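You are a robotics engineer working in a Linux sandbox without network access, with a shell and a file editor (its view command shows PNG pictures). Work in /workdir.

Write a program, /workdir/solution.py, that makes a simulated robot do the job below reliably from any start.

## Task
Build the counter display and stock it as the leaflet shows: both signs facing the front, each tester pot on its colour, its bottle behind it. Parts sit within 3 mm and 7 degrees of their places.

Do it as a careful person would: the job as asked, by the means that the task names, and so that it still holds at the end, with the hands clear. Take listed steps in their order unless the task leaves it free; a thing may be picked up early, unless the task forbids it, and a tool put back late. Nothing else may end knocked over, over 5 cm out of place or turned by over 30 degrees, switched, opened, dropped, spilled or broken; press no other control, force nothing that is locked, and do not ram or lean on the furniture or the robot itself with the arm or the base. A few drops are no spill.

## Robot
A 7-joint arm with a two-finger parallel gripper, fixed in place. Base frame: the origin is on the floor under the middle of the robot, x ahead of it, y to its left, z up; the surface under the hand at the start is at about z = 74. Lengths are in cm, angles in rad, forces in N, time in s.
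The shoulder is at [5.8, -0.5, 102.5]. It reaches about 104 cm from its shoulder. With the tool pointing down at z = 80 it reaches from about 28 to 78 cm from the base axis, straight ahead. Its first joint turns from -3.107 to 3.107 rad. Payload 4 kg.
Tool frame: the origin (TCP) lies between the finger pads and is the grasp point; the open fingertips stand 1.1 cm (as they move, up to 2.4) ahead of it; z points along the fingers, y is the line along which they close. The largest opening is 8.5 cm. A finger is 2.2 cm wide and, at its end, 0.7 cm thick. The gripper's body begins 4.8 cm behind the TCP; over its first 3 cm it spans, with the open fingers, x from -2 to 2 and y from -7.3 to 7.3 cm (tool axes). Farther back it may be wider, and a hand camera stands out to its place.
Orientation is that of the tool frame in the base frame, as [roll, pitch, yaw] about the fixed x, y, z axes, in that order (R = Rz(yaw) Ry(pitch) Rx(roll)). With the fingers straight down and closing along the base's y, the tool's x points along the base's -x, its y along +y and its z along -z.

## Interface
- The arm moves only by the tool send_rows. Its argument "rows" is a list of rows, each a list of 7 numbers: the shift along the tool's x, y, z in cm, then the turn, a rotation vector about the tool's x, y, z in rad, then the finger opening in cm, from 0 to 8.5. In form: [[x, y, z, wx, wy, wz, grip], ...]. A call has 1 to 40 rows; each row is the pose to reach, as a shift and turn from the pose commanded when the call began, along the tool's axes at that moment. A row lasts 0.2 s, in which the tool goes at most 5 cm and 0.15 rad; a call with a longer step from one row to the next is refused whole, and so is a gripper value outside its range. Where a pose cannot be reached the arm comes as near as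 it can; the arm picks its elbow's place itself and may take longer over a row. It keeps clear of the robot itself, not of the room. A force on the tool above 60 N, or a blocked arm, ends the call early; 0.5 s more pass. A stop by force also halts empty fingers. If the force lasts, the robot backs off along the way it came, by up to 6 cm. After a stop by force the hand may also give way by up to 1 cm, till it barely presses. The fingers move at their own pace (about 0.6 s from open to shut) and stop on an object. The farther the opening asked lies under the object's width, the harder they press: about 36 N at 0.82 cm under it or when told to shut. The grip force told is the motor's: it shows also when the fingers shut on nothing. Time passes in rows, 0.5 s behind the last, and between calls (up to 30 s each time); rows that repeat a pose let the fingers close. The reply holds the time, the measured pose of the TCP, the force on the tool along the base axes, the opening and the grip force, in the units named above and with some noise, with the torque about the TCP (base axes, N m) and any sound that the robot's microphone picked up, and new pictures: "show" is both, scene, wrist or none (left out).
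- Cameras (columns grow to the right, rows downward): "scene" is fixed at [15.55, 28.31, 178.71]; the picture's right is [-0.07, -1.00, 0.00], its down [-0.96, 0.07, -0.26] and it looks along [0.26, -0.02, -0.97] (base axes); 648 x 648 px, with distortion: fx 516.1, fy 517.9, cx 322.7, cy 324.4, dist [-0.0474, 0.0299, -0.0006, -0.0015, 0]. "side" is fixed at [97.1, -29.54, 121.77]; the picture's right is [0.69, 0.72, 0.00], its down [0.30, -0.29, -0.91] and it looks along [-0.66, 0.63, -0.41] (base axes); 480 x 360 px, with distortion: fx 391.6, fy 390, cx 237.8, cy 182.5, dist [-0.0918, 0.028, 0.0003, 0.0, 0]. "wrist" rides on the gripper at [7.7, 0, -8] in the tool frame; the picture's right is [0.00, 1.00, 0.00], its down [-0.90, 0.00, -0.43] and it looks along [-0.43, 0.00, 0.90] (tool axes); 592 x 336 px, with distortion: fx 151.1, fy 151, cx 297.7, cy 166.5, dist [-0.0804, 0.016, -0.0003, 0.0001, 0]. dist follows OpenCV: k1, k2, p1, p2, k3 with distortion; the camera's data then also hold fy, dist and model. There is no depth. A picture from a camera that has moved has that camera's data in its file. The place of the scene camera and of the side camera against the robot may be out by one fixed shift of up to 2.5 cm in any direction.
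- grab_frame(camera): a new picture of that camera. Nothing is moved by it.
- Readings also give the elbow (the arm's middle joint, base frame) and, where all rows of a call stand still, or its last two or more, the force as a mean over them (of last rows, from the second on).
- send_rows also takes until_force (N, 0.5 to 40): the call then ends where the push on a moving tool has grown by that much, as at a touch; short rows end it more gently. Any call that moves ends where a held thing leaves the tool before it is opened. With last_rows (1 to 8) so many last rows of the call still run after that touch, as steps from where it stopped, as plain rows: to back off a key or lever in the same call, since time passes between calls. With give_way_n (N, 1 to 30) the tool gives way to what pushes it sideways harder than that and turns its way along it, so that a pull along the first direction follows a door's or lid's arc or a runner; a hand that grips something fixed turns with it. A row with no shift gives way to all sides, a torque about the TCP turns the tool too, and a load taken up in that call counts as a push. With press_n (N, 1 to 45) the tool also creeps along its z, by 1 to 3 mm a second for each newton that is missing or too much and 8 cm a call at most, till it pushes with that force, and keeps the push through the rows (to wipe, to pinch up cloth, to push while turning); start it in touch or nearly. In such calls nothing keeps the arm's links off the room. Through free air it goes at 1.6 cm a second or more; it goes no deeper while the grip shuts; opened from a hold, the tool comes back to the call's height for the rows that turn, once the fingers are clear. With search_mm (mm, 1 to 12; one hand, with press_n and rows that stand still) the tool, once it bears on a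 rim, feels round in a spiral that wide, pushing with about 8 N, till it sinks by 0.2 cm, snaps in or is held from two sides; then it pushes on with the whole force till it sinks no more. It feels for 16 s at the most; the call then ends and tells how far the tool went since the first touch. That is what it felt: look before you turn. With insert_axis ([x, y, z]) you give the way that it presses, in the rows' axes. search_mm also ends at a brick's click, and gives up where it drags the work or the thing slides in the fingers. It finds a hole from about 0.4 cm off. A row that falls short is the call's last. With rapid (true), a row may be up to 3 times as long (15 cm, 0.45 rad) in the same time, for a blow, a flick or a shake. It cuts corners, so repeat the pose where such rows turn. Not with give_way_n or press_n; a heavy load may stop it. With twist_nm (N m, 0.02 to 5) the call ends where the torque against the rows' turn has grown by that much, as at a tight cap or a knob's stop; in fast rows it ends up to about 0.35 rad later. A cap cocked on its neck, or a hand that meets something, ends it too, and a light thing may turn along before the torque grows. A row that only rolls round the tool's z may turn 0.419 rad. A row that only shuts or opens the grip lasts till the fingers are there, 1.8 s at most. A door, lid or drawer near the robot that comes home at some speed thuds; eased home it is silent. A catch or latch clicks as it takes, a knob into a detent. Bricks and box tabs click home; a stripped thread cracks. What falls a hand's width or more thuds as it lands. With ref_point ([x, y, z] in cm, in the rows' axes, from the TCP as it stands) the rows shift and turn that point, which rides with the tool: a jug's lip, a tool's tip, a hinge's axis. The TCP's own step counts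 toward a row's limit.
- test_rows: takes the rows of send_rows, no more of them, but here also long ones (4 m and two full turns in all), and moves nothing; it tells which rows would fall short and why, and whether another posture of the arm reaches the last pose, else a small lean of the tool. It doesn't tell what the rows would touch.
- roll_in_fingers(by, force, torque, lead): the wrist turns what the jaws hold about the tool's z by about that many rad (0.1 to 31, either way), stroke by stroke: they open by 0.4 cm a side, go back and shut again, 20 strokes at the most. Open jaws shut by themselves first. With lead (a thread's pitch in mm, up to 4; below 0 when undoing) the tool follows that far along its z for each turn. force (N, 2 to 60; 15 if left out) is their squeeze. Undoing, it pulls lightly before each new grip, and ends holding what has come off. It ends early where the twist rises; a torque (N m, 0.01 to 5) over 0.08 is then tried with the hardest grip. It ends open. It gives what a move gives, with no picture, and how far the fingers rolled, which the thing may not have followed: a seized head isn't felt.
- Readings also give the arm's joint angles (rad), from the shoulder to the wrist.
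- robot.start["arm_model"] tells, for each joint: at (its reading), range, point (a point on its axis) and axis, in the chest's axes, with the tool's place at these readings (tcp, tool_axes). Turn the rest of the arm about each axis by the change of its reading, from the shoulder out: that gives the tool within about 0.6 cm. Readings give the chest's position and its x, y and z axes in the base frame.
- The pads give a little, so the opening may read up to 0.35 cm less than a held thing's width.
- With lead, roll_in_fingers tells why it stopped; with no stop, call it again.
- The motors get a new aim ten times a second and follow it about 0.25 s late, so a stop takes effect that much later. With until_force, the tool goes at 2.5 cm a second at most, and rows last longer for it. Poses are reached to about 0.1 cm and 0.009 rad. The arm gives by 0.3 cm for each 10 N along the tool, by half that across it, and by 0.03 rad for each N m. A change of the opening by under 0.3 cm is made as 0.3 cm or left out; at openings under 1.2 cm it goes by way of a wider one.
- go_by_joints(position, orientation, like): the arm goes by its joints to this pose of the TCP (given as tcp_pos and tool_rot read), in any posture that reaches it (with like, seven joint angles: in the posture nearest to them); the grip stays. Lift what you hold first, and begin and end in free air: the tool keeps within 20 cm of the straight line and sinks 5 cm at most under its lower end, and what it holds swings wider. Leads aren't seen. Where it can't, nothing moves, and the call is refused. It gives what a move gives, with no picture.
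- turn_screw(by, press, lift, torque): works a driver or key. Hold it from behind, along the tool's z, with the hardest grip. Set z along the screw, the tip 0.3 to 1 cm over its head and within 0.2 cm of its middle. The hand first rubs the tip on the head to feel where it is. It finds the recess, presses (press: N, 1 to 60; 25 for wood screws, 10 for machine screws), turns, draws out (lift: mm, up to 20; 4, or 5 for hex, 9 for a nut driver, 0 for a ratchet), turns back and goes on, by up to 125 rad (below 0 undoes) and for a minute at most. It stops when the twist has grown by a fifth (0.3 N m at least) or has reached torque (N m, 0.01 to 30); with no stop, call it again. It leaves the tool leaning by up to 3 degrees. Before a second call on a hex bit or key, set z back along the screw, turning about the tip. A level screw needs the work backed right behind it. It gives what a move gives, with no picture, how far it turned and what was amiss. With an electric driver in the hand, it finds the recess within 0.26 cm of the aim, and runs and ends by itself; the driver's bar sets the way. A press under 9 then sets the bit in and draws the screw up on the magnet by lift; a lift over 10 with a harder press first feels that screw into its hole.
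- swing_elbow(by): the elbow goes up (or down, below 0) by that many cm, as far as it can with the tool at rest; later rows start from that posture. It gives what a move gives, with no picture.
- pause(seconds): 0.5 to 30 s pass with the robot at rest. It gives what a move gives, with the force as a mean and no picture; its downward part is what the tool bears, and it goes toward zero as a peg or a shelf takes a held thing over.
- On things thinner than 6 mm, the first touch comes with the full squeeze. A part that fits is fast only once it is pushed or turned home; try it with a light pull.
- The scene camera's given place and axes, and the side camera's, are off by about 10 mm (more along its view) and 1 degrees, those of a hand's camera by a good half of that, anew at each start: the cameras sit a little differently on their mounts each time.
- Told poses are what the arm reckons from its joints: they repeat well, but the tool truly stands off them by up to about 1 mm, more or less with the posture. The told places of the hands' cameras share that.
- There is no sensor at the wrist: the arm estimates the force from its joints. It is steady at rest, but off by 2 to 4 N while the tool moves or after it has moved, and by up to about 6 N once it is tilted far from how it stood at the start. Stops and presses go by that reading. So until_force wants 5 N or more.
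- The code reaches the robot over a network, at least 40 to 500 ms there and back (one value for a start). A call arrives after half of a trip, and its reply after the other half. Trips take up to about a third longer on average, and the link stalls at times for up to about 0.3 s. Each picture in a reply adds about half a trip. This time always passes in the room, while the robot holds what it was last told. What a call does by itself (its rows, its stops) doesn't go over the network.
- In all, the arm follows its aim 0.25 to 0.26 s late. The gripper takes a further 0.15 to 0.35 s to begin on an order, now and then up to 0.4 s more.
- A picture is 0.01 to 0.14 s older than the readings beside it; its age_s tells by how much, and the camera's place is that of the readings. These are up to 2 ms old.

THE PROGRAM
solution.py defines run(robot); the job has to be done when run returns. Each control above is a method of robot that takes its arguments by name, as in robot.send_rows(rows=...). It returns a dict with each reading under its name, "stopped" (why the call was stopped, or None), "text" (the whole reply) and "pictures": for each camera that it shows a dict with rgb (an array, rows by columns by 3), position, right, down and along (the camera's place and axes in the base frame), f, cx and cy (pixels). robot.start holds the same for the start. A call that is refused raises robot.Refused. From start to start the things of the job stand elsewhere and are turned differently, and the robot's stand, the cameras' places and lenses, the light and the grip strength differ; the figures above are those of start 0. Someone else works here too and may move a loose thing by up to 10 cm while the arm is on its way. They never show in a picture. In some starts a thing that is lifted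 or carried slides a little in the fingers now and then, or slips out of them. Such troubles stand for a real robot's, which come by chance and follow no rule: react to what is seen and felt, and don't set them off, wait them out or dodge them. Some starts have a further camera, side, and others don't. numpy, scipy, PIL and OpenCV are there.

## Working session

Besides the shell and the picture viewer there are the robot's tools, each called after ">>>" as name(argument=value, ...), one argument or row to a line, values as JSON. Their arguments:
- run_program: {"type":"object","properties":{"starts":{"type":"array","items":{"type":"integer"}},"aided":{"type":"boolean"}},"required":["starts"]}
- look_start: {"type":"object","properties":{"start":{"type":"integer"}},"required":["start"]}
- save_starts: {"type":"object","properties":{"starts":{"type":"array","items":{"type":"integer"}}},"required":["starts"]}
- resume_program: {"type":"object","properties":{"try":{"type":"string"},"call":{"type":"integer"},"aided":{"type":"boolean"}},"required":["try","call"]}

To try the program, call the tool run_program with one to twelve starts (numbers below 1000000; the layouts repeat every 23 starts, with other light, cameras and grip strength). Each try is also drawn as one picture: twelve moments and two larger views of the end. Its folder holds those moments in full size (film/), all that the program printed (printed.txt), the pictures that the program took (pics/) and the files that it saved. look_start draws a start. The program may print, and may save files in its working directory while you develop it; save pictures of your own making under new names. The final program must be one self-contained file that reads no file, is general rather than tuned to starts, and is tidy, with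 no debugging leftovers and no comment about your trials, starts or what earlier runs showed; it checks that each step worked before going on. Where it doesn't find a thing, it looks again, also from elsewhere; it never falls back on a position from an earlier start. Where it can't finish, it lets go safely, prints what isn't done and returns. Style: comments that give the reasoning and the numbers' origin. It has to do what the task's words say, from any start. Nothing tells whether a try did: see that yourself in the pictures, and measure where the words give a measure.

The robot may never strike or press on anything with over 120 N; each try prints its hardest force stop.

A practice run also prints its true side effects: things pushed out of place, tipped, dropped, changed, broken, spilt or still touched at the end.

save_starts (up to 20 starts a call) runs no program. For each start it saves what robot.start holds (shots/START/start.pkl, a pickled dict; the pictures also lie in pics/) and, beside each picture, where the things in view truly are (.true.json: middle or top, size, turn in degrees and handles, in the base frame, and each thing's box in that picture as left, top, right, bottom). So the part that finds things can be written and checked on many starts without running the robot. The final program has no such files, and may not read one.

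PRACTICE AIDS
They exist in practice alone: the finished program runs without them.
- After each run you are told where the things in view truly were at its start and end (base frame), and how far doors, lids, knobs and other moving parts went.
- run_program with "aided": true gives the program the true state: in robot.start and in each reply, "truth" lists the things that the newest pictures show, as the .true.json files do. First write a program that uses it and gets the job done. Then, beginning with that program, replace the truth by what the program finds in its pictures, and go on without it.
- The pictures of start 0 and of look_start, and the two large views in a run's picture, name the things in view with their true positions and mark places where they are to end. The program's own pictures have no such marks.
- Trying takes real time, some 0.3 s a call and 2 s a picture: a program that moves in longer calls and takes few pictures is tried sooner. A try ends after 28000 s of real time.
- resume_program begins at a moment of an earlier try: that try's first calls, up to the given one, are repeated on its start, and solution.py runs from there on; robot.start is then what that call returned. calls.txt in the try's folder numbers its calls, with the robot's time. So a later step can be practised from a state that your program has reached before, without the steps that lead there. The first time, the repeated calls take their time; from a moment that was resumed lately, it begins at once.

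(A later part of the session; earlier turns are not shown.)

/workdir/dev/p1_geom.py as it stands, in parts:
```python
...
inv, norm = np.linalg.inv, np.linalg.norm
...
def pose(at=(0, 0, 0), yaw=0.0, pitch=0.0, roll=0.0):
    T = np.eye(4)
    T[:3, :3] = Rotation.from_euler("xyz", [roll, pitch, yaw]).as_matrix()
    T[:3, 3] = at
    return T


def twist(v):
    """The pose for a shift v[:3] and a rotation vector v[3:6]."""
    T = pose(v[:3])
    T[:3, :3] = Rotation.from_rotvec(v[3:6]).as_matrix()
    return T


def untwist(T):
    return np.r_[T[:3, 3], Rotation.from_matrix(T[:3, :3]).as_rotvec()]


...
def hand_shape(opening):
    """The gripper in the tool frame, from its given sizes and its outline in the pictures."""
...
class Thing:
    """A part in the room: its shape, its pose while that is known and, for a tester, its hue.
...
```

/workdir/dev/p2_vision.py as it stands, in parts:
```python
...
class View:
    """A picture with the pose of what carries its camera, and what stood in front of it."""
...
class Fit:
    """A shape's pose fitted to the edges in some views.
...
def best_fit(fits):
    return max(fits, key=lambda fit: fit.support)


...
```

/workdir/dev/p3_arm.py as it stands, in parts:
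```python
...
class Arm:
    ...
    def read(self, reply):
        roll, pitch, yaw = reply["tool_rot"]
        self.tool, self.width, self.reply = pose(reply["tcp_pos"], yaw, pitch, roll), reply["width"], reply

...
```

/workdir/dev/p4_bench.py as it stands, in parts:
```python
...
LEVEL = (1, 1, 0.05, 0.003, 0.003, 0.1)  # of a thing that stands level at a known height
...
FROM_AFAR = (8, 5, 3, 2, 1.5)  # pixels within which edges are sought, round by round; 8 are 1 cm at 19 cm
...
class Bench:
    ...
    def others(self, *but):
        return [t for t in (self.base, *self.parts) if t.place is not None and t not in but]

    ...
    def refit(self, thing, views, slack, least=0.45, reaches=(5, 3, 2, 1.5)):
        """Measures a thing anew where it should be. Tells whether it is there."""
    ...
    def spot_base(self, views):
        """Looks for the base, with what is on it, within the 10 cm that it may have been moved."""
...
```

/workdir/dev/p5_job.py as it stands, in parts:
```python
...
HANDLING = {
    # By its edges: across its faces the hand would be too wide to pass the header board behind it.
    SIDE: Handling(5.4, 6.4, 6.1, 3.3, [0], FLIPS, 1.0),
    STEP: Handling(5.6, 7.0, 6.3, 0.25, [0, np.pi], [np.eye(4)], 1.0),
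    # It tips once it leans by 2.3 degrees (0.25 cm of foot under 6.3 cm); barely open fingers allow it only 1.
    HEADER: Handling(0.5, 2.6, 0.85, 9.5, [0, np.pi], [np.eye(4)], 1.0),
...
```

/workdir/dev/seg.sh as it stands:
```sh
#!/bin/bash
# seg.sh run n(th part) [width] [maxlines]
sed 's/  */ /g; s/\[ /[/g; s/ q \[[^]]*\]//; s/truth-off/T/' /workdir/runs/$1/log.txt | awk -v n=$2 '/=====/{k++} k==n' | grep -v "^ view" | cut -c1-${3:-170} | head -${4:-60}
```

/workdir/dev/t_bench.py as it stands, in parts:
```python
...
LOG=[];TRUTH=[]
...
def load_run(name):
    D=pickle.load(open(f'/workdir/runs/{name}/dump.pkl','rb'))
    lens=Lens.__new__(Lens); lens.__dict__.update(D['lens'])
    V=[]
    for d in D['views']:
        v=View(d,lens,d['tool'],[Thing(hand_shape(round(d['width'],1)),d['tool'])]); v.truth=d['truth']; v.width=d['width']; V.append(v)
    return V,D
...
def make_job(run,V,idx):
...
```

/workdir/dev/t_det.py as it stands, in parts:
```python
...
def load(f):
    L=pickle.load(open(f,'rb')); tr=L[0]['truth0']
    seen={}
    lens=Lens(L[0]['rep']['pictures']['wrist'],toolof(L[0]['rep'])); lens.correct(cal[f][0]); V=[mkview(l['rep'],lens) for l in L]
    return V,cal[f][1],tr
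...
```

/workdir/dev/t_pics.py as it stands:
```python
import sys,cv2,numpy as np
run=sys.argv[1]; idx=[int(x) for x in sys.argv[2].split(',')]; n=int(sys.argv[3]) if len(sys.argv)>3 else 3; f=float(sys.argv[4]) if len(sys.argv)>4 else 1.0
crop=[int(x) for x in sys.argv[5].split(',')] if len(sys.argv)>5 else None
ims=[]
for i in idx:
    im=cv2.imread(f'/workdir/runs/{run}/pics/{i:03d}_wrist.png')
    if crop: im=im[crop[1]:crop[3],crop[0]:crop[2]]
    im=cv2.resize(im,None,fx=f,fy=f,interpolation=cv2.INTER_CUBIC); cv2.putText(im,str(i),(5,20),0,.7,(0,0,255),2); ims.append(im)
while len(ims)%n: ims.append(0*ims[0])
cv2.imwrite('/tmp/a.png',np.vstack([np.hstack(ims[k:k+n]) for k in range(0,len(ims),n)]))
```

View /tmp/a.png

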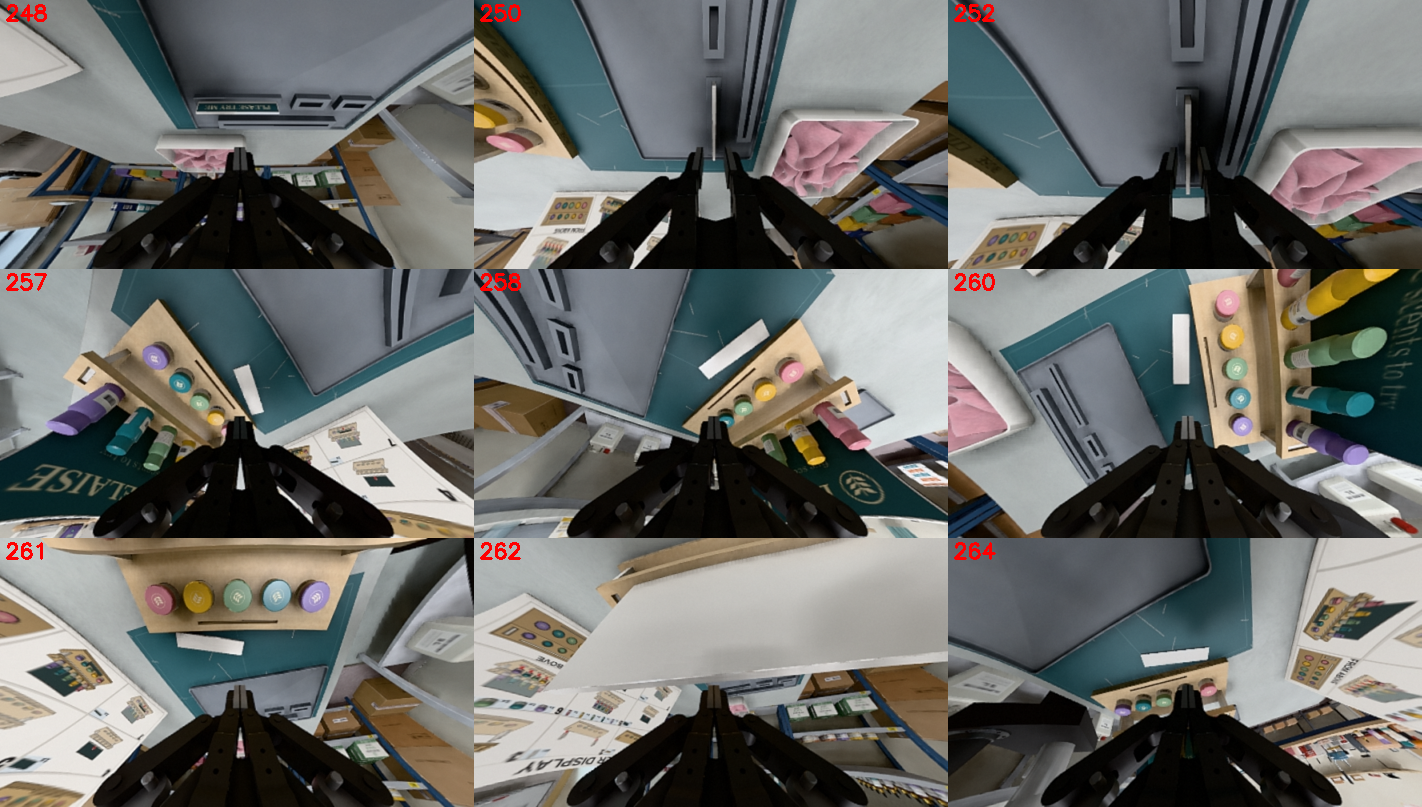

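```bash
cd /workdir/runs/021_start107; ls pics | grep wrist.png | tr '\n' ' ' | sed 's/_wrist.png//g'; echo; sed -n 30,85p calls.txt | tr '\n' ';' | sed 's/ s send_rows//g'; echo; tail -12 calls.txt | tr '\n' ';' | sed 's/ s send_rows//g'; cd ../../dev; ./seg.sh 022_start107 4 200 40
```

```text
000 001 003 004 006 008 009 011 012 014 015 017 020 024 026 031 033 036 040 041 047 050 052 057 059 064 065 068 071 076 077 087 088 090 099 100 102 106 107 112 113 116 119 120 125 127 130 134 136 140 141 144 147 148 153 155 157 162 163 168 169 171 174 176 180 182 185 189 190 195 197 199 204 205 209 210 212 216 217 221 222 225 228 229 233 234 237 239 243 244 253 254 255 256 257 
30 134.7;31 136.8;32 139.4;33 145.7;34 147.5;35 149.4;36 151.8;37 154.6;38 156.6;39 162.4;40 164.1;41 166.8;42 172.3;43 174.2;44 176.4;45 178.6;46 183.6;47 189.6;48 194.1;49 195.9;50 199.1;51 201.7;52 203.7;53 210.1;54 211.9;55 214.6;56 218.6;57 220.6;58 223.8;59 225.4;60 229.5;61 246.9;62 249.0;63 254.1;64 259.9;65 262.4;66 266.7;67 268.7;68 271.5;69 273.1;70 277.4;71 279.2;72 281.0;73 283.4;74 289.3;75 291.0;76 293.6;77 296.1;78 298.1;79 304.9;80 307.5;81 313.0;82 314.8;83 317.0;84 319.4;85 328.5;
202 771.6;203 773.4;204 776.9;205 778.5;206 782.5;207 784.3;208 786.1;209 788.5;210 792.7;211 796.6;212 804.9;213 808.0;===== header board
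 go 0.0 0 0.0 0
 [190s] rows 20 [15.13 59.15 92.6 ] F [1. -0.9 1.4] M [0. -0.03 -0.14] w 0.0 ff 19.0 
fit header board sup 0.932 164 d [-0.074 -0.25 -0.066 -0.021 -0. -0.011] T [-0.06 0.15 -0.11] tilt 3
print 0.421
plan header board 0.818 lean 0.15 wind 2.476 0.361
 go 0.0 0 0.0 0
 [196s] rows 24 [14.36 59.29 92.68] F [-0.2 -0.1 0.4] M [0.06 -0.01 -0.05] w 2.6 ff 0.2 
 [200s] rows 19 [13.85 59.38 92.66] F [0.7 0.3 -0.1] M [-0.03 0.09 0.02] w 2.6 ff 0.1 
fit header board sup 0.977 88 d [-0.014 -0.437 -0.013 -0.029 -0.001 0.003] T [0.12 -0.04 -0.11] tilt 3
 [202s] rows 4 [13.79 59.34 90.7 ] F [0.2 0.1 -0.2] M [-0.05 0.01 -0.04] w 2.6 ff 0.0 
 [205s] rows 12 until_force=8 [14.14 59.09 86.57] F [0.7 1.8 1. ] M [-0.46 0.11 0.06] w 2.6 ff 0.1 
bite 0.953 0.937
fit header board sup 0.907 113 d [-0.09 -0.388 -0.021 -0.033 0. -0.004] T [0.19 -0.22 -0.12] tilt 3
fit header board sup 0.739 335 d [-0.004 0.008 0.038 0.001 0. 0. ] T [0.18 -0.22 -0.09] tilt 3
 [208s] rows 6 [14.09 59.16 86.56] F [-2.1 1.9 0.2] M [-0.04 0.07 0.02] w 0.53 ff 22.7 
closed 0.53 22.7
 [210s] rows 6 [14. 59.25 89.09] F [0.1 -0.4 -0.4] M [0.02 0.03 -0.14] w 0.48 ff 22.6 
 go 2.5 1 0.0 0
 [216s] rows 28 [45.52 26. 96.78] F [1.2 -0.2 -0.4] M [-0.14 0.14 0.01] w 0.48 ff 22.4 
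 [218s] rows 5 [46.8 24.66 97.25] F [-0.3 -0.3 -0.3] M [-0.1 0.03 -0.05] w 0.48 ff 22.6 
fit base sup 0.936 246 d [0.076 0.003 -0.003 0. 0. 0. ] T [0.03 0.02 -0.05] tilt 0
fit step sup 0.841 165 d [0.006 0.061 0.003 -0. 0. -0. ] T [-0.02 -0.04 -0.05] tilt 0
 [221s] rows 8 until_force=8 [46.84 24.65 95.3 ] F [0.5 0.6 0.1] M [-0.21 0.06 0.15] w 0.48 ff 22.7 
fit base sup 0.966 243 d [0.012 -0.022 0.006 0. -0.001 0.002] T [0.01 0.02 -0.04] tilt 0
fit step sup 0.756 143 d [0.004 0.037 -0.005 -0. 0. -0.004] T [-0.06 -0.02 -0.06] tilt 0
 [226s] rows 27 until_force=6 [46.89 24.66 92.9 ] F [-0.9 -0.9 2.2] M [0.19 -0.14 0.25] w 0.48 ff 22.8 stopped in row 21: TOUCH 
DOWN 0.186
 [228s] rows 5 [46.9 24.64 92.97] F [0.1 0.5 0.4] M [-0.16 0.03 0.1 ] w 0.48 ff 22.2 
 [229s] rows 5 [46.88 24.64 92.99] F [0. -1.5 1.3] M [-0.05 0.08 -0.08] w 0.81 ff 0.1 
 [232s] rows 9 [46.86 24.64 97.88] F [-0.7 -0.4 0.2] M [0.01 -0.09 -0.13] w 0.81 ff 0.0 
fit base sup 0.956 245 d [-0.007 0.042 -0.003 0. -0. -0. ] T [0.05 0. -0.04] tilt 0
fit step sup 0.699 185 d [-0.01 0.031 0.01 -0. 0. -0.004] T [0.08 -0.02 -0.04] tilt 0
SEAT header board 0.948 51 0.153 T [-0. 0.01 -0.05] tilt 0
```

```bash
cd /workdir/dev; python3 t_pics.py 021_start107 69,70,71,76,77,87,88,90,99 3 0.8 2>/dev/null || python3 t_pics.py 021_start107 65,68,71,76,77,87,88,90,99 3 0.8; for i in 065 068 071 076 077 087 088 090 099; do python3 -c "
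import json;d=json.load(open('/workdir/runs/021_start107/pics/${i}_wrist.json'));print('$i',d['position'],d['along'])"; done
```

```text
065 [23.09, 52.24, 95.1] [-0.6183, 0.5613, -0.5502]
068 [7.42, 53.19, 99.42] [0.4109, 0.3891, -0.8245]
071 [7.72, 53.19, 93.32] [0.429, 0.3631, -0.8271]
076 [52.06, 32.23, 103.99] [-0.3331, -0.456, -0.8253]
077 [52.06, 32.22, 102.16] [-0.3262, -0.4526, -0.8299]
087 [34.7, 29.32, 105.62] [0.4126, -0.0986, -0.9056]
088 [52.14, 32.45, 104.03] [-0.3252, -0.4619, -0.8252]
090 [52.17, 32.3, 102.01] [-0.3291, -0.459, -0.8252]
099 [52.17, 32.33, 104.59] [-0.3279, -0.4562, -0.8272]
```

View /tmp/a.png

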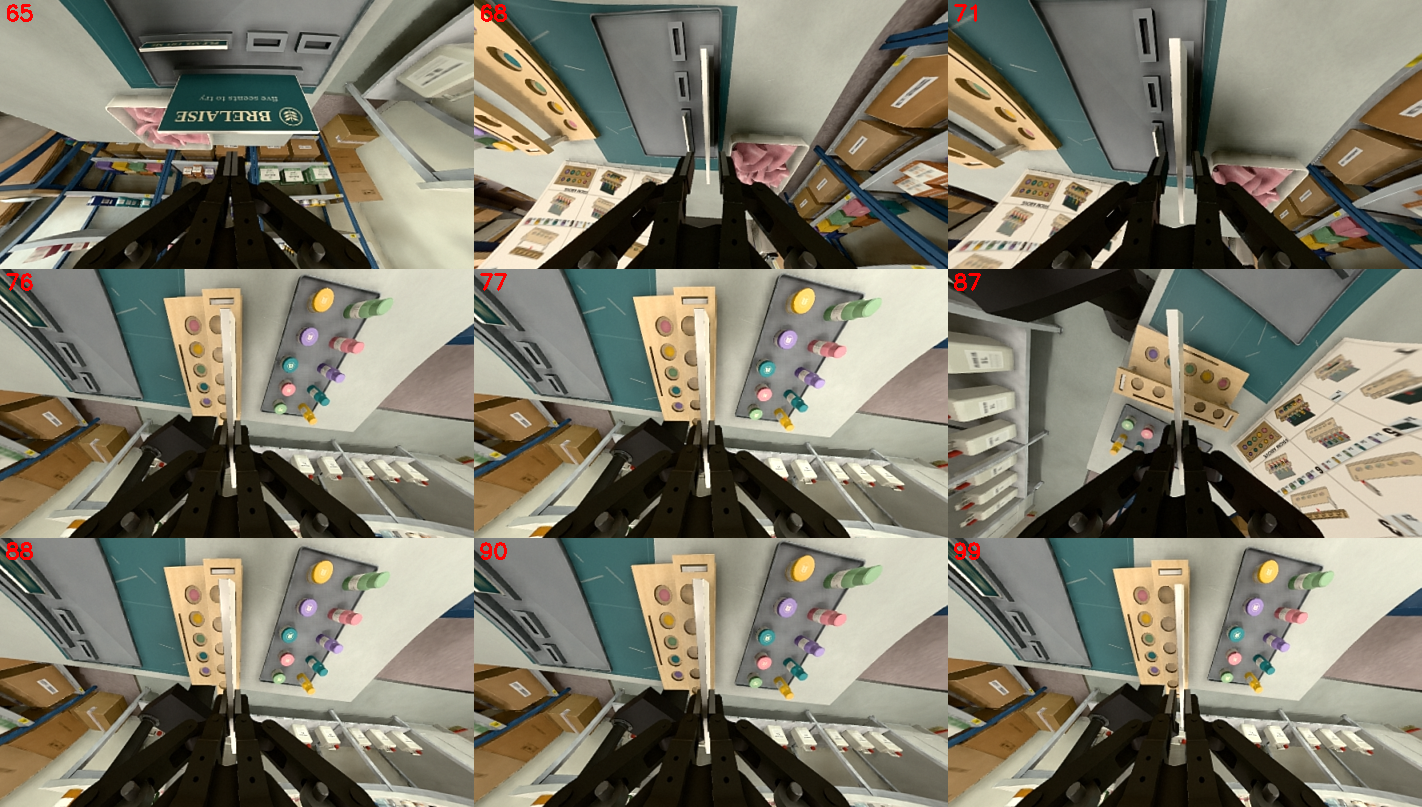

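```bash
cd /workdir/runs; for r in 009* 01* 020* 022*; do [ -f $r/log.txt ] || continue; awk -v r=$r '/=====/{p=$2" "$3;k++} /FORCED/{f=NR} /left the tool|slipped out/{ if (NR-f>3 && NR-l>3) print r,k,p, substr($0,1,60); l=NR}' $r/log.txt; done | sed 's/  */ /g' | cut -c1-110; ls -d 009* 01* 020* 022* | wc -l; echo; for r in 016* 017* 018* 019* 020*; do awk -v r=$r '/=====/{p=$2} /^DOWN|^FELT|^SEARCHED/{ if (p=="header"||p=="front") s=s" "substr(p,1,1)":"$1"="$2} END{print r,s}' $r/log.txt; done
```

```text
009_start4 8 bottle [346s] rows 10 [57.83 10.11 85. ] F [-0.2 0.1 0.4] M 
009_start4 15 front sign [636s] rows 10 [18.54 63.61 81.99] F [-0.6 1. 1.1] M 
009_start6 10 pot [213s] rows 29 [30.89 58.06 86.92] F [-3.7 -0.7 1.6] M 
010_start3 11 pot [1337s] rows 18 [52.41 34.68 82.76] F [-0.4 0.5 0.3] M
011_start3 3 step [167s] rows 25 [43.35 46.19 84.42] F [-1.7 1.5 -1.7] M 
011_start3 7 bottle [416s] rows 6 [85.94 19.09 84.71] F [-2.3 1.5 -1.7] M [
012_start5 7 bottle [524s] rows 24 [ 30.67 31.5 100.09] F [2.3 0.4 0.5] M 
012_start5 9 bottle [1306s] rows 28 [ 43.96 24.93 103.61] F [ 2.4 -0.4 0.8
012_start5 10 pot [1621s] rows 30 [ 41.15 26.28 103.68] F [2.9 1.4 1.4] M
012_start5 10 pot [1708s] rows 30 [ 48.04 17.77 100.25] F [ 2.5 2.2 -1.1
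012_start6 15 front sign [827s] rows 6 [34.82 65.3 80.99] F [-2.1 -1.7 2.9] M [
015_start14 3 step [156s] rows 27 [36.41 53.03 84.33] F [-1. -1.7 1.4] M 
016_start21 6 bottle [280s] rows 6 [62.31 -4.81 84.85] F [-0.4 -0.2 0.8] M [
017_start23 2 side [177s] rows 6 [29.44 48.43 78.1 ] F [1.9 0.9 0.8] M [-0.
019_start30 6 bottle [649s] rows 10 [23.79 41.18 86.12] F [ 1.9 0. -1.1] M 
019_start30 10 pot [1055s] rows 25 [59.89 17.2 84.18] F [ 1.6 -0.7 0.2] M
020_start32 8 bottle [384s] rows 21 [56.39 12.52 88.04] F [-1.2 0. 0.7] M 
020_start33 7 bottle [311s] rows 6 [80.4 19.31 84.89] F [-3.1 -1. 0.5] M [
61

016_start14  h:DOWN=-0.022 f:DOWN=-0.031
016_start19  h:DOWN=-0.017 f:DOWN=0.277 f:FELT=0.376
016_start20  h:DOWN=-0.022 f:DOWN=-0.088
016_start21  h:DOWN=0.042 f:DOWN=-0.038
016_start22  h:DOWN=-0.078 f:DOWN=-0.115
016_start5  h:DOWN=0.044 f:DOWN=-0.05
017_start23  h:DOWN=0.215 f:DOWN=0.629 f:FELT=0.068 f:SEARCHED=0.042
017_start24 
017_start25 
017_start27 
018_start23  h:DOWN=-0.033 f:DOWN=-0.043
018_start24  h:DOWN=-0.034 f:DOWN=-0.033
018_start25  h:DOWN=-0.011 f:DOWN=-0.087
018_start27  h:DOWN=-0.018 f:DOWN=0.751 f:FELT=0.04
019_start26  h:DOWN=-0.069 f:DOWN=0.999 f:FELT=1.098
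019_start28 
019_start29  h:DOWN=-0.037 f:DOWN=-0.049
019_start30  h:DOWN=-0.002 f:DOWN=0.157
020_start31  h:DOWN=0.957 h:FELT=0 f:DOWN=-0.021
020_start32  h:DOWN=1.566 h:FELT=1.565 f:DOWN=0.677 f:FELT=0
020_start33  h:DOWN=-0.016 f:DOWN=-0.342
020_start34  h:DOWN=0.159 f:DOWN=0.206
020_start35  h:DOWN=1.34 h:FELT=0.328 f:DOWN=1.156 f:FELT=0.355
020_start36  h:DOWN=0.677 h:FELT=0.667 f:DOWN=-0.078
020_start37  h:DOWN=0.992 h:FELT=0 f:DOWN=-0.044
020_start38  h:DOWN=-0.049 f:DOWN=-0.02
```

```bash
cd /workdir/dev
python3 t_pics.py 021_start107 253,254,255,256 2 1.1; cat > t_seat.py <<'E'
from t_bench import *
import json
def pic_view(run,i,lens,width=0):
    d=json.load(open(f'/workdir/runs/{run}/pics/{i:03d}_wrist.json'))
    told=np.eye(4); told[:3]=np.stack([d[k] for k in ("right","down","along","position")],1)
    tool=twist(untwist(told))@inv(lens.told)
    rgb=cv2.imread(f'/workdir/runs/{run}/pics/{i:03d}_wrist.png')[...,::-1]
    return View(dict(rgb=rgb),lens,tool,[Thing(hand_shape(width),tool)])
def stocked(job):
    for t,h,s in job.steps: t.place=h.place@s; t.host=h; t.sunk=HANDLING[t.shape].depth*(t is not job.step)
def probe(job,thing,views,tag):
    place=job.seats[thing]; place=thing.host.place@place; others=job.others(thing)
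    out=[]
    for slack,reach in (((0.5,0.05,0.3,0.04,0.04,0.003),FROM_AFAR),):
        for vs in [[v] for v in views]+[views]:
            f=Fit(thing,place,vs,slack,reach,others); o=untwist(inv(place)@f.place)
            out.append("s%.2f n%d x%.2f z%.2f lean%.3f pitch%.3f"%(f.support,f.expected,o[0],o[2],o[3],o[4]))
    print(tag,thing.shape.name[:6],' | '.join(out))
if __name__=='__main__':
    V,D=load_run('022_start107'); job=make_job('022_start107',V,[len(V)-3,len(V)-4,len(V)-5]); stocked(job)
    views=[pic_view('021_start107',i,V[0].lens) for i in (254,255)]
    print(job.spot_base(views),LOG[-1]); probe(job,job.header,views,'107bad'); probe(job,job.sign,views,'107bad')
    for run in ['022_start107','022_start105']+['020_start%d'%i for i in range(31,39)]+['018_start23','018_start24','018_start25','019_start26','019_start29']:
        V,D=load_run(run)
        L=open(f'/workdir/runs/{run}/log.txt').read().split('\n'); k=max(i for i,l in enumerate(L) if l.startswith('base?'))
        idx=[int(l.split()[1]) for l in L[:k] if l.startswith('   view')][-2:]
        job=make_job(run,V,idx); stocked(job); views=[V[i] for i in idx]; job.spot_base(views)
        probe(job,job.header,views,run); probe(job,job.sign,views,run)
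E
OMP_NUM_THREADS=1 python3 t_seat.py
```

```text
True ('base?', np.float64(0.8599205672076782), 129, 0.09)
107bad header s0.46 n52 x-0.77 z-0.24 lean0.005 pitch0.024 | s0.87 n54 x-0.99 z0.32 lean-0.015 pitch0.032 | s0.50 n115 x-0.58 z-0.00 lean0.003 pitch-0.006
107bad front  s0.95 n41 x0.06 z-0.14 lean0.017 pitch0.010 | s0.97 n40 x-0.12 z-0.09 lean-0.006 pitch0.002 | s0.83 n84 x-0.03 z-0.05 lean0.008 pitch-0.003
022_start107 header s0.92 n59 x0.14 z-0.03 lean0.005 pitch0.000 | s0.97 n74 x0.09 z-0.06 lean-0.009 pitch-0.003 | s0.92 n133 x0.12 z-0.08 lean-0.012 pitch-0.003
022_start107 front  s0.97 n42 x0.02 z0.09 lean-0.041 pitch0.012 | s0.85 n40 x-0.14 z-0.18 lean0.046 pitch-0.000 | s0.96 n85 x0.04 z0.03 lean-0.051 pitch0.005
022_start105 header s0.95 n60 x0.05 z0.07 lean-0.002 pitch0.003 | s0.96 n56 x0.06 z-0.07 lean-0.015 pitch-0.006 | s0.89 n115 x0.11 z-0.13 lean-0.026 pitch-0.008
022_start105 front  s0.95 n41 x0.13 z-0.07 lean-0.008 pitch0.006 | s0.96 n42 x0.04 z-0.06 lean-0.001 pitch-0.002 | s0.94 n84 x0.07 z-0.03 lean-0.004 pitch0.002
020_start31 header s0.93 n50 x-0.00 z-0.02 lean0.004 pitch0.001 | s0.96 n73 x0.02 z-0.09 lean-0.020 pitch-0.009 | s0.94 n123 x-0.00 z-0.08 lean-0.023 pitch-0.005
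020_start31 front  s0.96 n42 x0.04 z0.00 lean0.012 pitch0.009 | s0.96 n42 x0.02 z-0.05 lean-0.002 pitch0.017 | s0.95 n84 x0.04 z-0.00 lean0.006 pitch0.011
020_start32 header s0.87 n64 x0.05 z-0.06 lean-0.025 pitch0.000 | s0.80 n62 x-0.08 z0.11 lean0.026 pitch-0.000 | s0.84 n127 x0.04 z-0.09 lean-0.032 pitch-0.000
020_start32 front  s0.96 n42 x0.03 z-0.06 lean-0.010 pitch-0.001 | s0.96 n41 x0.04 z-0.07 lean-0.004 pitch-0.008 | s0.96 n82 x0.03 z-0.11 lean-0.009 pitch-0.005
020_start33 header s0.90 n74 x0.04 z-0.10 lean-0.024 pitch0.002 | s0.87 n51 x-0.02 z0.03 lean0.012 pitch-0.007 | s0.82 n126 x0.05 z-0.08 lean-0.034 pitch-0.002
020_start33 front  s0.96 n41 x-0.00 z-0.08 lean-0.000 pitch0.003 | s0.96 n41 x-0.09 z-0.11 lean0.003 pitch-0.006 | s0.94 n82 x-0.04 z-0.06 lean0.002 pitch-0.005
020_start34 header s0.95 n77 x-0.01 z-0.07 lean-0.008 pitch0.001 | s0.94 n72 x0.04 z-0.11 lean-0.013 pitch-0.006 | s0.94 n149 x0.00 z-0.08 lean-0.012 pitch-0.001
020_start34 front  s0.95 n41 x0.07 z-0.08 lean0.002 pitch-0.005 | s0.93 n40 x0.04 z-0.11 lean-0.004 pitch-0.002 | s0.94 n82 x0.06 z-0.10 lean-0.002 pitch-0.007
020_start35 header s0.85 n65 x0.00 z-0.13 lean-0.009 pitch0.003 | s0.86 n64 x-0.07 z-0.11 lean-0.008 pitch-0.002 | s0.78 n128 x-0.02 z-0.16 lean-0.027 pitch-0.000
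020_start35 front  s0.96 n41 x0.09 z-0.02 lean-0.008 pitch-0.014 | s0.95 n42 x0.03 z-0.04 lean-0.003 pitch0.003 | s0.95 n84 x0.06 z0.01 lean-0.004 pitch-0.007
020_start36 header s0.91 n61 x0.01 z-0.01 lean0.008 pitch0.001 | s0.95 n76 x-0.00 z-0.12 lean-0.014 pitch-0.009 | s0.91 n134 x-0.03 z-0.09 lean-0.021 pitch-0.003
020_start36 front  s0.96 n42 x-0.06 z-0.07 lean0.005 pitch0.000 | s0.91 n40 x-0.14 z-0.08 lean0.004 pitch0.003 | s0.93 n84 x-0.08 z-0.05 lean0.005 pitch0.000
020_start37 header s0.91 n70 x-0.09 z-0.01 lean-0.001 pitch-0.002 | s0.88 n69 x-0.14 z-0.03 lean0.005 pitch-0.003 | s0.88 n137 x-0.13 z-0.03 lean0.000 pitch0.001
020_start37 front  s0.93 n43 x0.04 z-0.05 lean0.009 pitch-0.013 | s0.92 n40 x-0.10 z-0.12 lean0.010 pitch-0.007 | s0.89 n86 x0.03 z-0.07 lean0.010 pitch-0.012
020_start38 header s0.95 n71 x-0.11 z-0.01 lean-0.014 pitch0.003 | s0.96 n70 x-0.02 z-0.06 lean-0.019 pitch-0.009 | s0.95 n139 x-0.08 z-0.01 lean-0.022 pitch-0.002
020_start38 front  s0.94 n41 x0.02 z-0.10 lean-0.001 pitch0.013 | s1.00 n42 x-0.03 z-0.05 lean-0.007 pitch0.001 | s0.96 n82 x-0.02 z-0.08 lean-0.006 pitch0.008
018_start23 header s0.91 n60 x0.04 z-0.10 lean-0.015 pitch0.000 | s0.94 n60 x0.02 z-0.06 lean-0.014 pitch0.001 | s0.93 n120 x0.05 z-0.10 lean-0.017 pitch-0.001
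018_start23 front  s0.92 n42 x-0.03 z-0.05 lean-0.007 pitch0.002 | s0.88 n41 x-0.17 z-0.03 lean-0.006 pitch0.007 | s0.88 n82 x-0.05 z-0.07 lean-0.010 pitch0.004
018_start24 header s0.89 n62 x0.01 z-0.13 lean-0.025 pitch0.011 | s0.95 n66 x0.06 z-0.06 lean-0.065 pitch-0.011 | s0.79 n128 x0.08 z-0.10 lean-0.081 pitch-0.009
018_start24 front  s0.96 n42 x-0.04 z-0.01 lean0.008 pitch0.004 | s0.94 n40 x-0.09 z-0.08 lean-0.003 pitch0.004 | s0.94 n84 x-0.06 z-0.02 lean0.003 pitch0.002
018_start25 header s0.84 n66 x0.07 z-0.16 lean0.021 pitch-0.005 | s0.91 n70 x0.07 z-0.25 lean0.022 pitch-0.004 | s0.88 n134 x0.03 z-0.21 lean0.024 pitch-0.000
018_start25 front  s0.91 n40 x0.05 z-0.13 lean0.004 pitch-0.001 | s0.94 n41 x-0.00 z-0.10 lean0.008 pitch-0.009 | s0.92 n82 x0.01 z-0.11 lean0.005 pitch-0.006
019_start26 header s0.94 n70 x0.08 z-0.03 lean-0.018 pitch0.008 | s0.93 n74 x0.11 z-0.08 lean-0.034 pitch-0.001 | s0.91 n144 x0.10 z-0.06 lean-0.036 pitch0.001
019_start26 front  s0.93 n40 x0.00 z-0.12 lean0.004 pitch-0.000 | s0.93 n41 x-0.00 z-0.08 lean0.008 pitch-0.004 | s0.93 n80 x-0.00 z-0.11 lean0.005 pitch-0.001
019_start29 header s0.94 n62 x-0.07 z-0.15 lean0.023 pitch-0.006 | s0.83 n64 x0.03 z-0.19 lean0.012 pitch-0.002 | s0.81 n128 x-0.04 z-0.10 lean0.043 pitch-0.003
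019_start29 front  s0.94 n41 x-0.09 z-0.08 lean-0.001 pitch0.018 | s0.89 n41 x-0.18 z-0.06 lean-0.004 pitch0.016 | s0.90 n82 x-0.10 z-0.09 lean-0.003 pitch0.021
```

View /tmp/a.png

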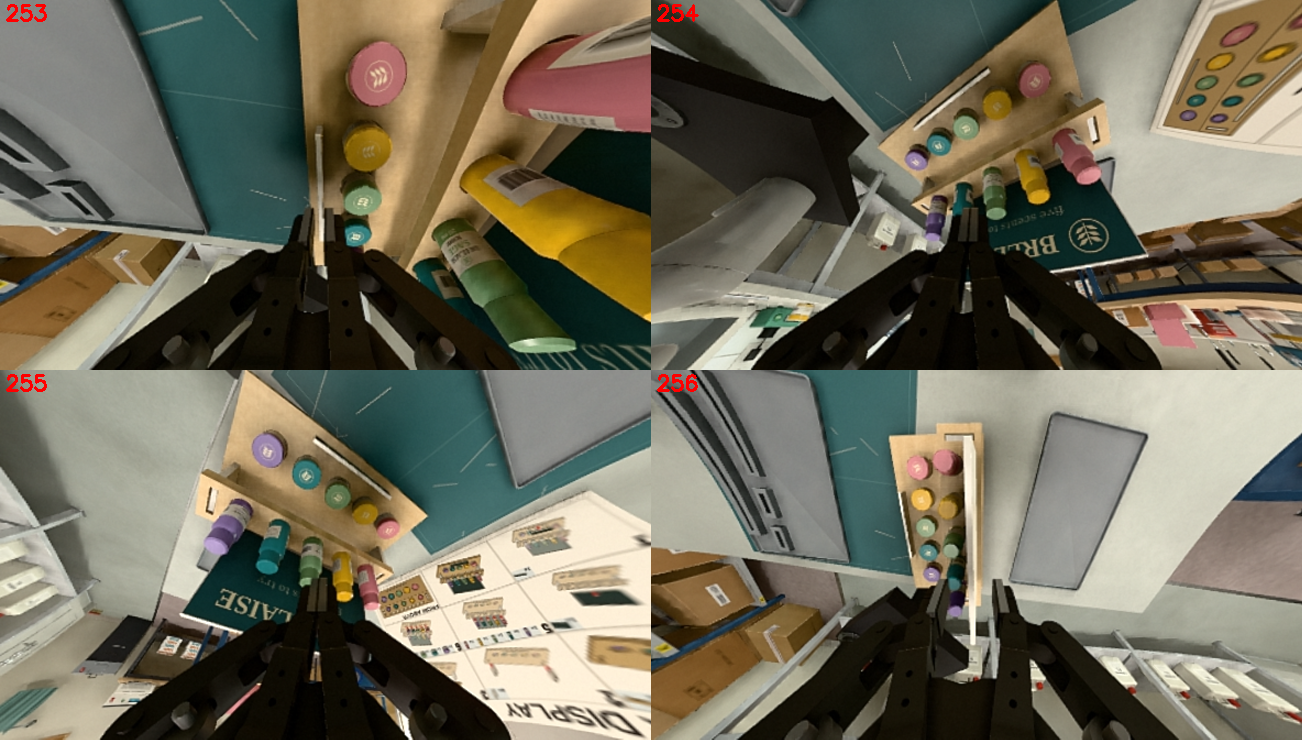

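```bash
cd /workdir/dev; for f in p1_geom p2_vision p3_arm p4_bench p5_job; do cp $f.py v21_$f.txt; done; cat > t_seat2.py <<'E'
from t_seat import *
def hyp(job,thing,views):
    place=thing.host.place@job.seats[thing]; others=job.others(thing); shape=thing.shape
    leans,sway=((0,-0.065,0.065),0.02) if thing is job.header else ((0,),0.01)
    a=best_fit(Fit(thing,place@pose(roll=l),views,(0.1,0.1,0.05,sway,0.01,0.01),others=others) for l in leans)
    lift=HANDLING[shape].depth/2
    b=[best_fit(Fit(thing,place@pose((s*0.05*shape.height,0,lift),pitch=-s*lift/shape.half[0],roll=l),views,(0.4,0.1,0.05,sway,0.005,0.01),others=others) for l in leans) for s in (-1,1)]
    return "%s %.2f n%d (%.2f x%.1f, %.2f x%.1f)"%(shape.name[:5],a.support,a.expected,b[0].support,(inv(place)@b[0].place)[0,3],b[1].support,(inv(place)@b[1].place)[0,3])
V,D=load_run('022_start107'); job=make_job('022_start107',V,[len(V)-3,len(V)-4,len(V)-5]); stocked(job)
views=[pic_view('021_start107',i,V[0].lens) for i in (254,255)]
job.spot_base(views); print('BAD',hyp(job,job.header,views),hyp(job,job.sign,views))
for run in ['022_start107','022_start105']+['020_start%d'%i for i in range(31,39)]+['018_start23','018_start24','018_start25','019_start26','019_start29']:
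    V,D=load_run(run)
    L=open(f'/workdir/runs/{run}/log.txt').read().split('\n'); k=max(i for i,l in enumerate(L) if l.startswith('base?'))
    idx=[int(l.split()[1]) for l in L[:k] if l.startswith('   view')][-2:]
    job=make_job(run,V,idx); stocked(job); views=[V[i] for i in idx]; job.spot_base(views)
    out=[hyp(job,t,views) for t in (job.header,job.sign,job.step)]
    k=min(i for i,l in enumerate(L) if l.startswith('SEAT step')); i=[int(l.split()[1]) for l in L[:k] if l.startswith('   view')][-1]
    job=make_job(run,V,[i])
    for t,h,s in job.steps[:3]: t.place=h.place@s; t.host=h; t.sunk=1.0*(t is not job.step)
    job.refit(job.base,[V[i]],LEVEL)
    print(run,*out,'| after put',hyp(job,job.step,[V[i]]))
E
OMP_NUM_THREADS=1 python3 t_seat2.py
```

```text
BAD heade 0.41 n115 (0.80 x-1.1, 0.31 x0.4) front 0.84 n84 (0.82 x-0.2, 0.76 x0.2)
022_start107 heade 0.91 n133 (0.56 x-0.3, 0.57 x0.5) front 0.95 n84 (0.88 x-0.1, 0.90 x0.2) step 0.84 n199 (0.57 x0.0, 0.59 x0.1) | after put step 0.91 n288 (0.68 x-0.3, 0.54 x0.0)
022_start105 heade 0.93 n114 (0.50 x-0.4, 0.55 x0.4) front 0.92 n84 (0.93 x-0.1, 0.90 x0.3) step 0.83 n199 (0.51 x0.2, 0.59 x-0.0) | after put step 0.95 n258 (0.66 x-0.3, 0.50 x0.0)
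020_start31 heade 0.92 n123 (0.50 x-0.5, 0.55 x0.4) front 0.96 n84 (0.94 x-0.1, 0.88 x0.2) step 0.73 n199 (0.44 x-0.0, 0.46 x0.0) | after put step 0.95 n288 (0.59 x0.0, 0.63 x0.2)
020_start32 heade 0.82 n127 (0.53 x-0.5, 0.56 x0.4) front 0.94 n84 (0.87 x-0.1, 0.87 x0.2) step 0.72 n200 (0.45 x0.2, 0.42 x-0.1) | after put step 0.90 n270 (0.52 x-0.1, 0.64 x0.2)
020_start33 heade 0.79 n126 (0.63 x-0.4, 0.52 x0.5) front 0.93 n84 (0.86 x-0.2, 0.88 x0.1) step 0.87 n199 (0.55 x0.2, 0.63 x0.0) | after put step 0.90 n272 (0.49 x-0.0, 0.65 x0.3)
020_start34 heade 0.94 n149 (0.56 x-0.4, 0.54 x0.4) front 0.92 n84 (0.88 x-0.1, 0.86 x0.2) step 0.85 n199 (0.52 x0.2, 0.56 x-0.0) | after put step 0.94 n272 (0.57 x-0.3, 0.54 x0.0)
020_start35 heade 0.76 n129 (0.55 x-0.4, 0.43 x0.4) front 0.94 n84 (0.86 x-0.1, 0.84 x0.2) step 0.74 n200 (0.41 x0.2, 0.49 x0.0) | after put step 0.93 n272 (0.49 x-0.0, 0.66 x0.3)
020_start36 heade 0.89 n135 (0.52 x-0.4, 0.57 x0.4) front 0.93 n84 (0.86 x-0.2, 0.85 x0.1) step 0.85 n200 (0.49 x0.1, 0.60 x0.0) | after put step 0.90 n288 (0.60 x-0.3, 0.51 x0.0)
020_start37 heade 0.87 n137 (0.54 x-0.6, 0.53 x0.3) front 0.90 n84 (0.85 x-0.2, 0.85 x-0.0) step 0.82 n199 (0.48 x-0.0, 0.54 x-0.1) | after put step 0.91 n272 (0.54 x-0.1, 0.61 x0.2)
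020_start38 heade 0.95 n140 (0.53 x-0.5, 0.57 x0.3) front 0.95 n84 (0.83 x-0.1, 0.91 x0.2) step 0.82 n199 (0.59 x0.1, 0.58 x-0.1) | after put step 0.93 n272 (0.50 x-0.1, 0.62 x0.2)
018_start23 heade 0.90 n119 (0.46 x-0.5, 0.51 x0.5) front 0.86 n84 (0.88 x-0.3, 0.84 x0.0) step 0.82 n200 (0.51 x0.2, 0.53 x-0.2) | after put step 0.92 n256 (0.57 x-0.3, 0.47 x0.0)
018_start24 heade 0.88 n124 (0.45 x-0.4, 0.57 x0.4) front 0.95 n84 (0.90 x-0.2, 0.87 x0.1) step 0.82 n199 (0.51 x0.1, 0.55 x-0.1) | after put step 0.84 n258 (0.53 x-0.2, 0.57 x-0.0)
018_start25 heade 0.85 n135 (0.48 x-0.4, 0.58 x0.4) front 0.92 n84 (0.86 x-0.1, 0.88 x0.2) step 0.78 n198 (0.43 x0.1, 0.42 x-0.2) | after put step 0.89 n284 (0.65 x-0.3, 0.50 x0.1)
019_start26 heade 0.90 n143 (0.53 x-0.3, 0.55 x0.5) front 0.92 n84 (0.85 x-0.2, 0.87 x0.1) step 0.78 n199 (0.44 x0.2, 0.46 x-0.1) | after put step 0.92 n288 (0.53 x0.0, 0.58 x0.3)
019_start29 heade 0.93 n128 (0.47 x-0.5, 0.54 x0.4) front 0.88 n84 (0.89 x-0.2, 0.83 x0.0) step 0.85 n199 (0.48 x0.2, 0.59 x-0.0) | after put step 0.96 n258 (0.60 x-0.3, 0.49 x0.0)
```

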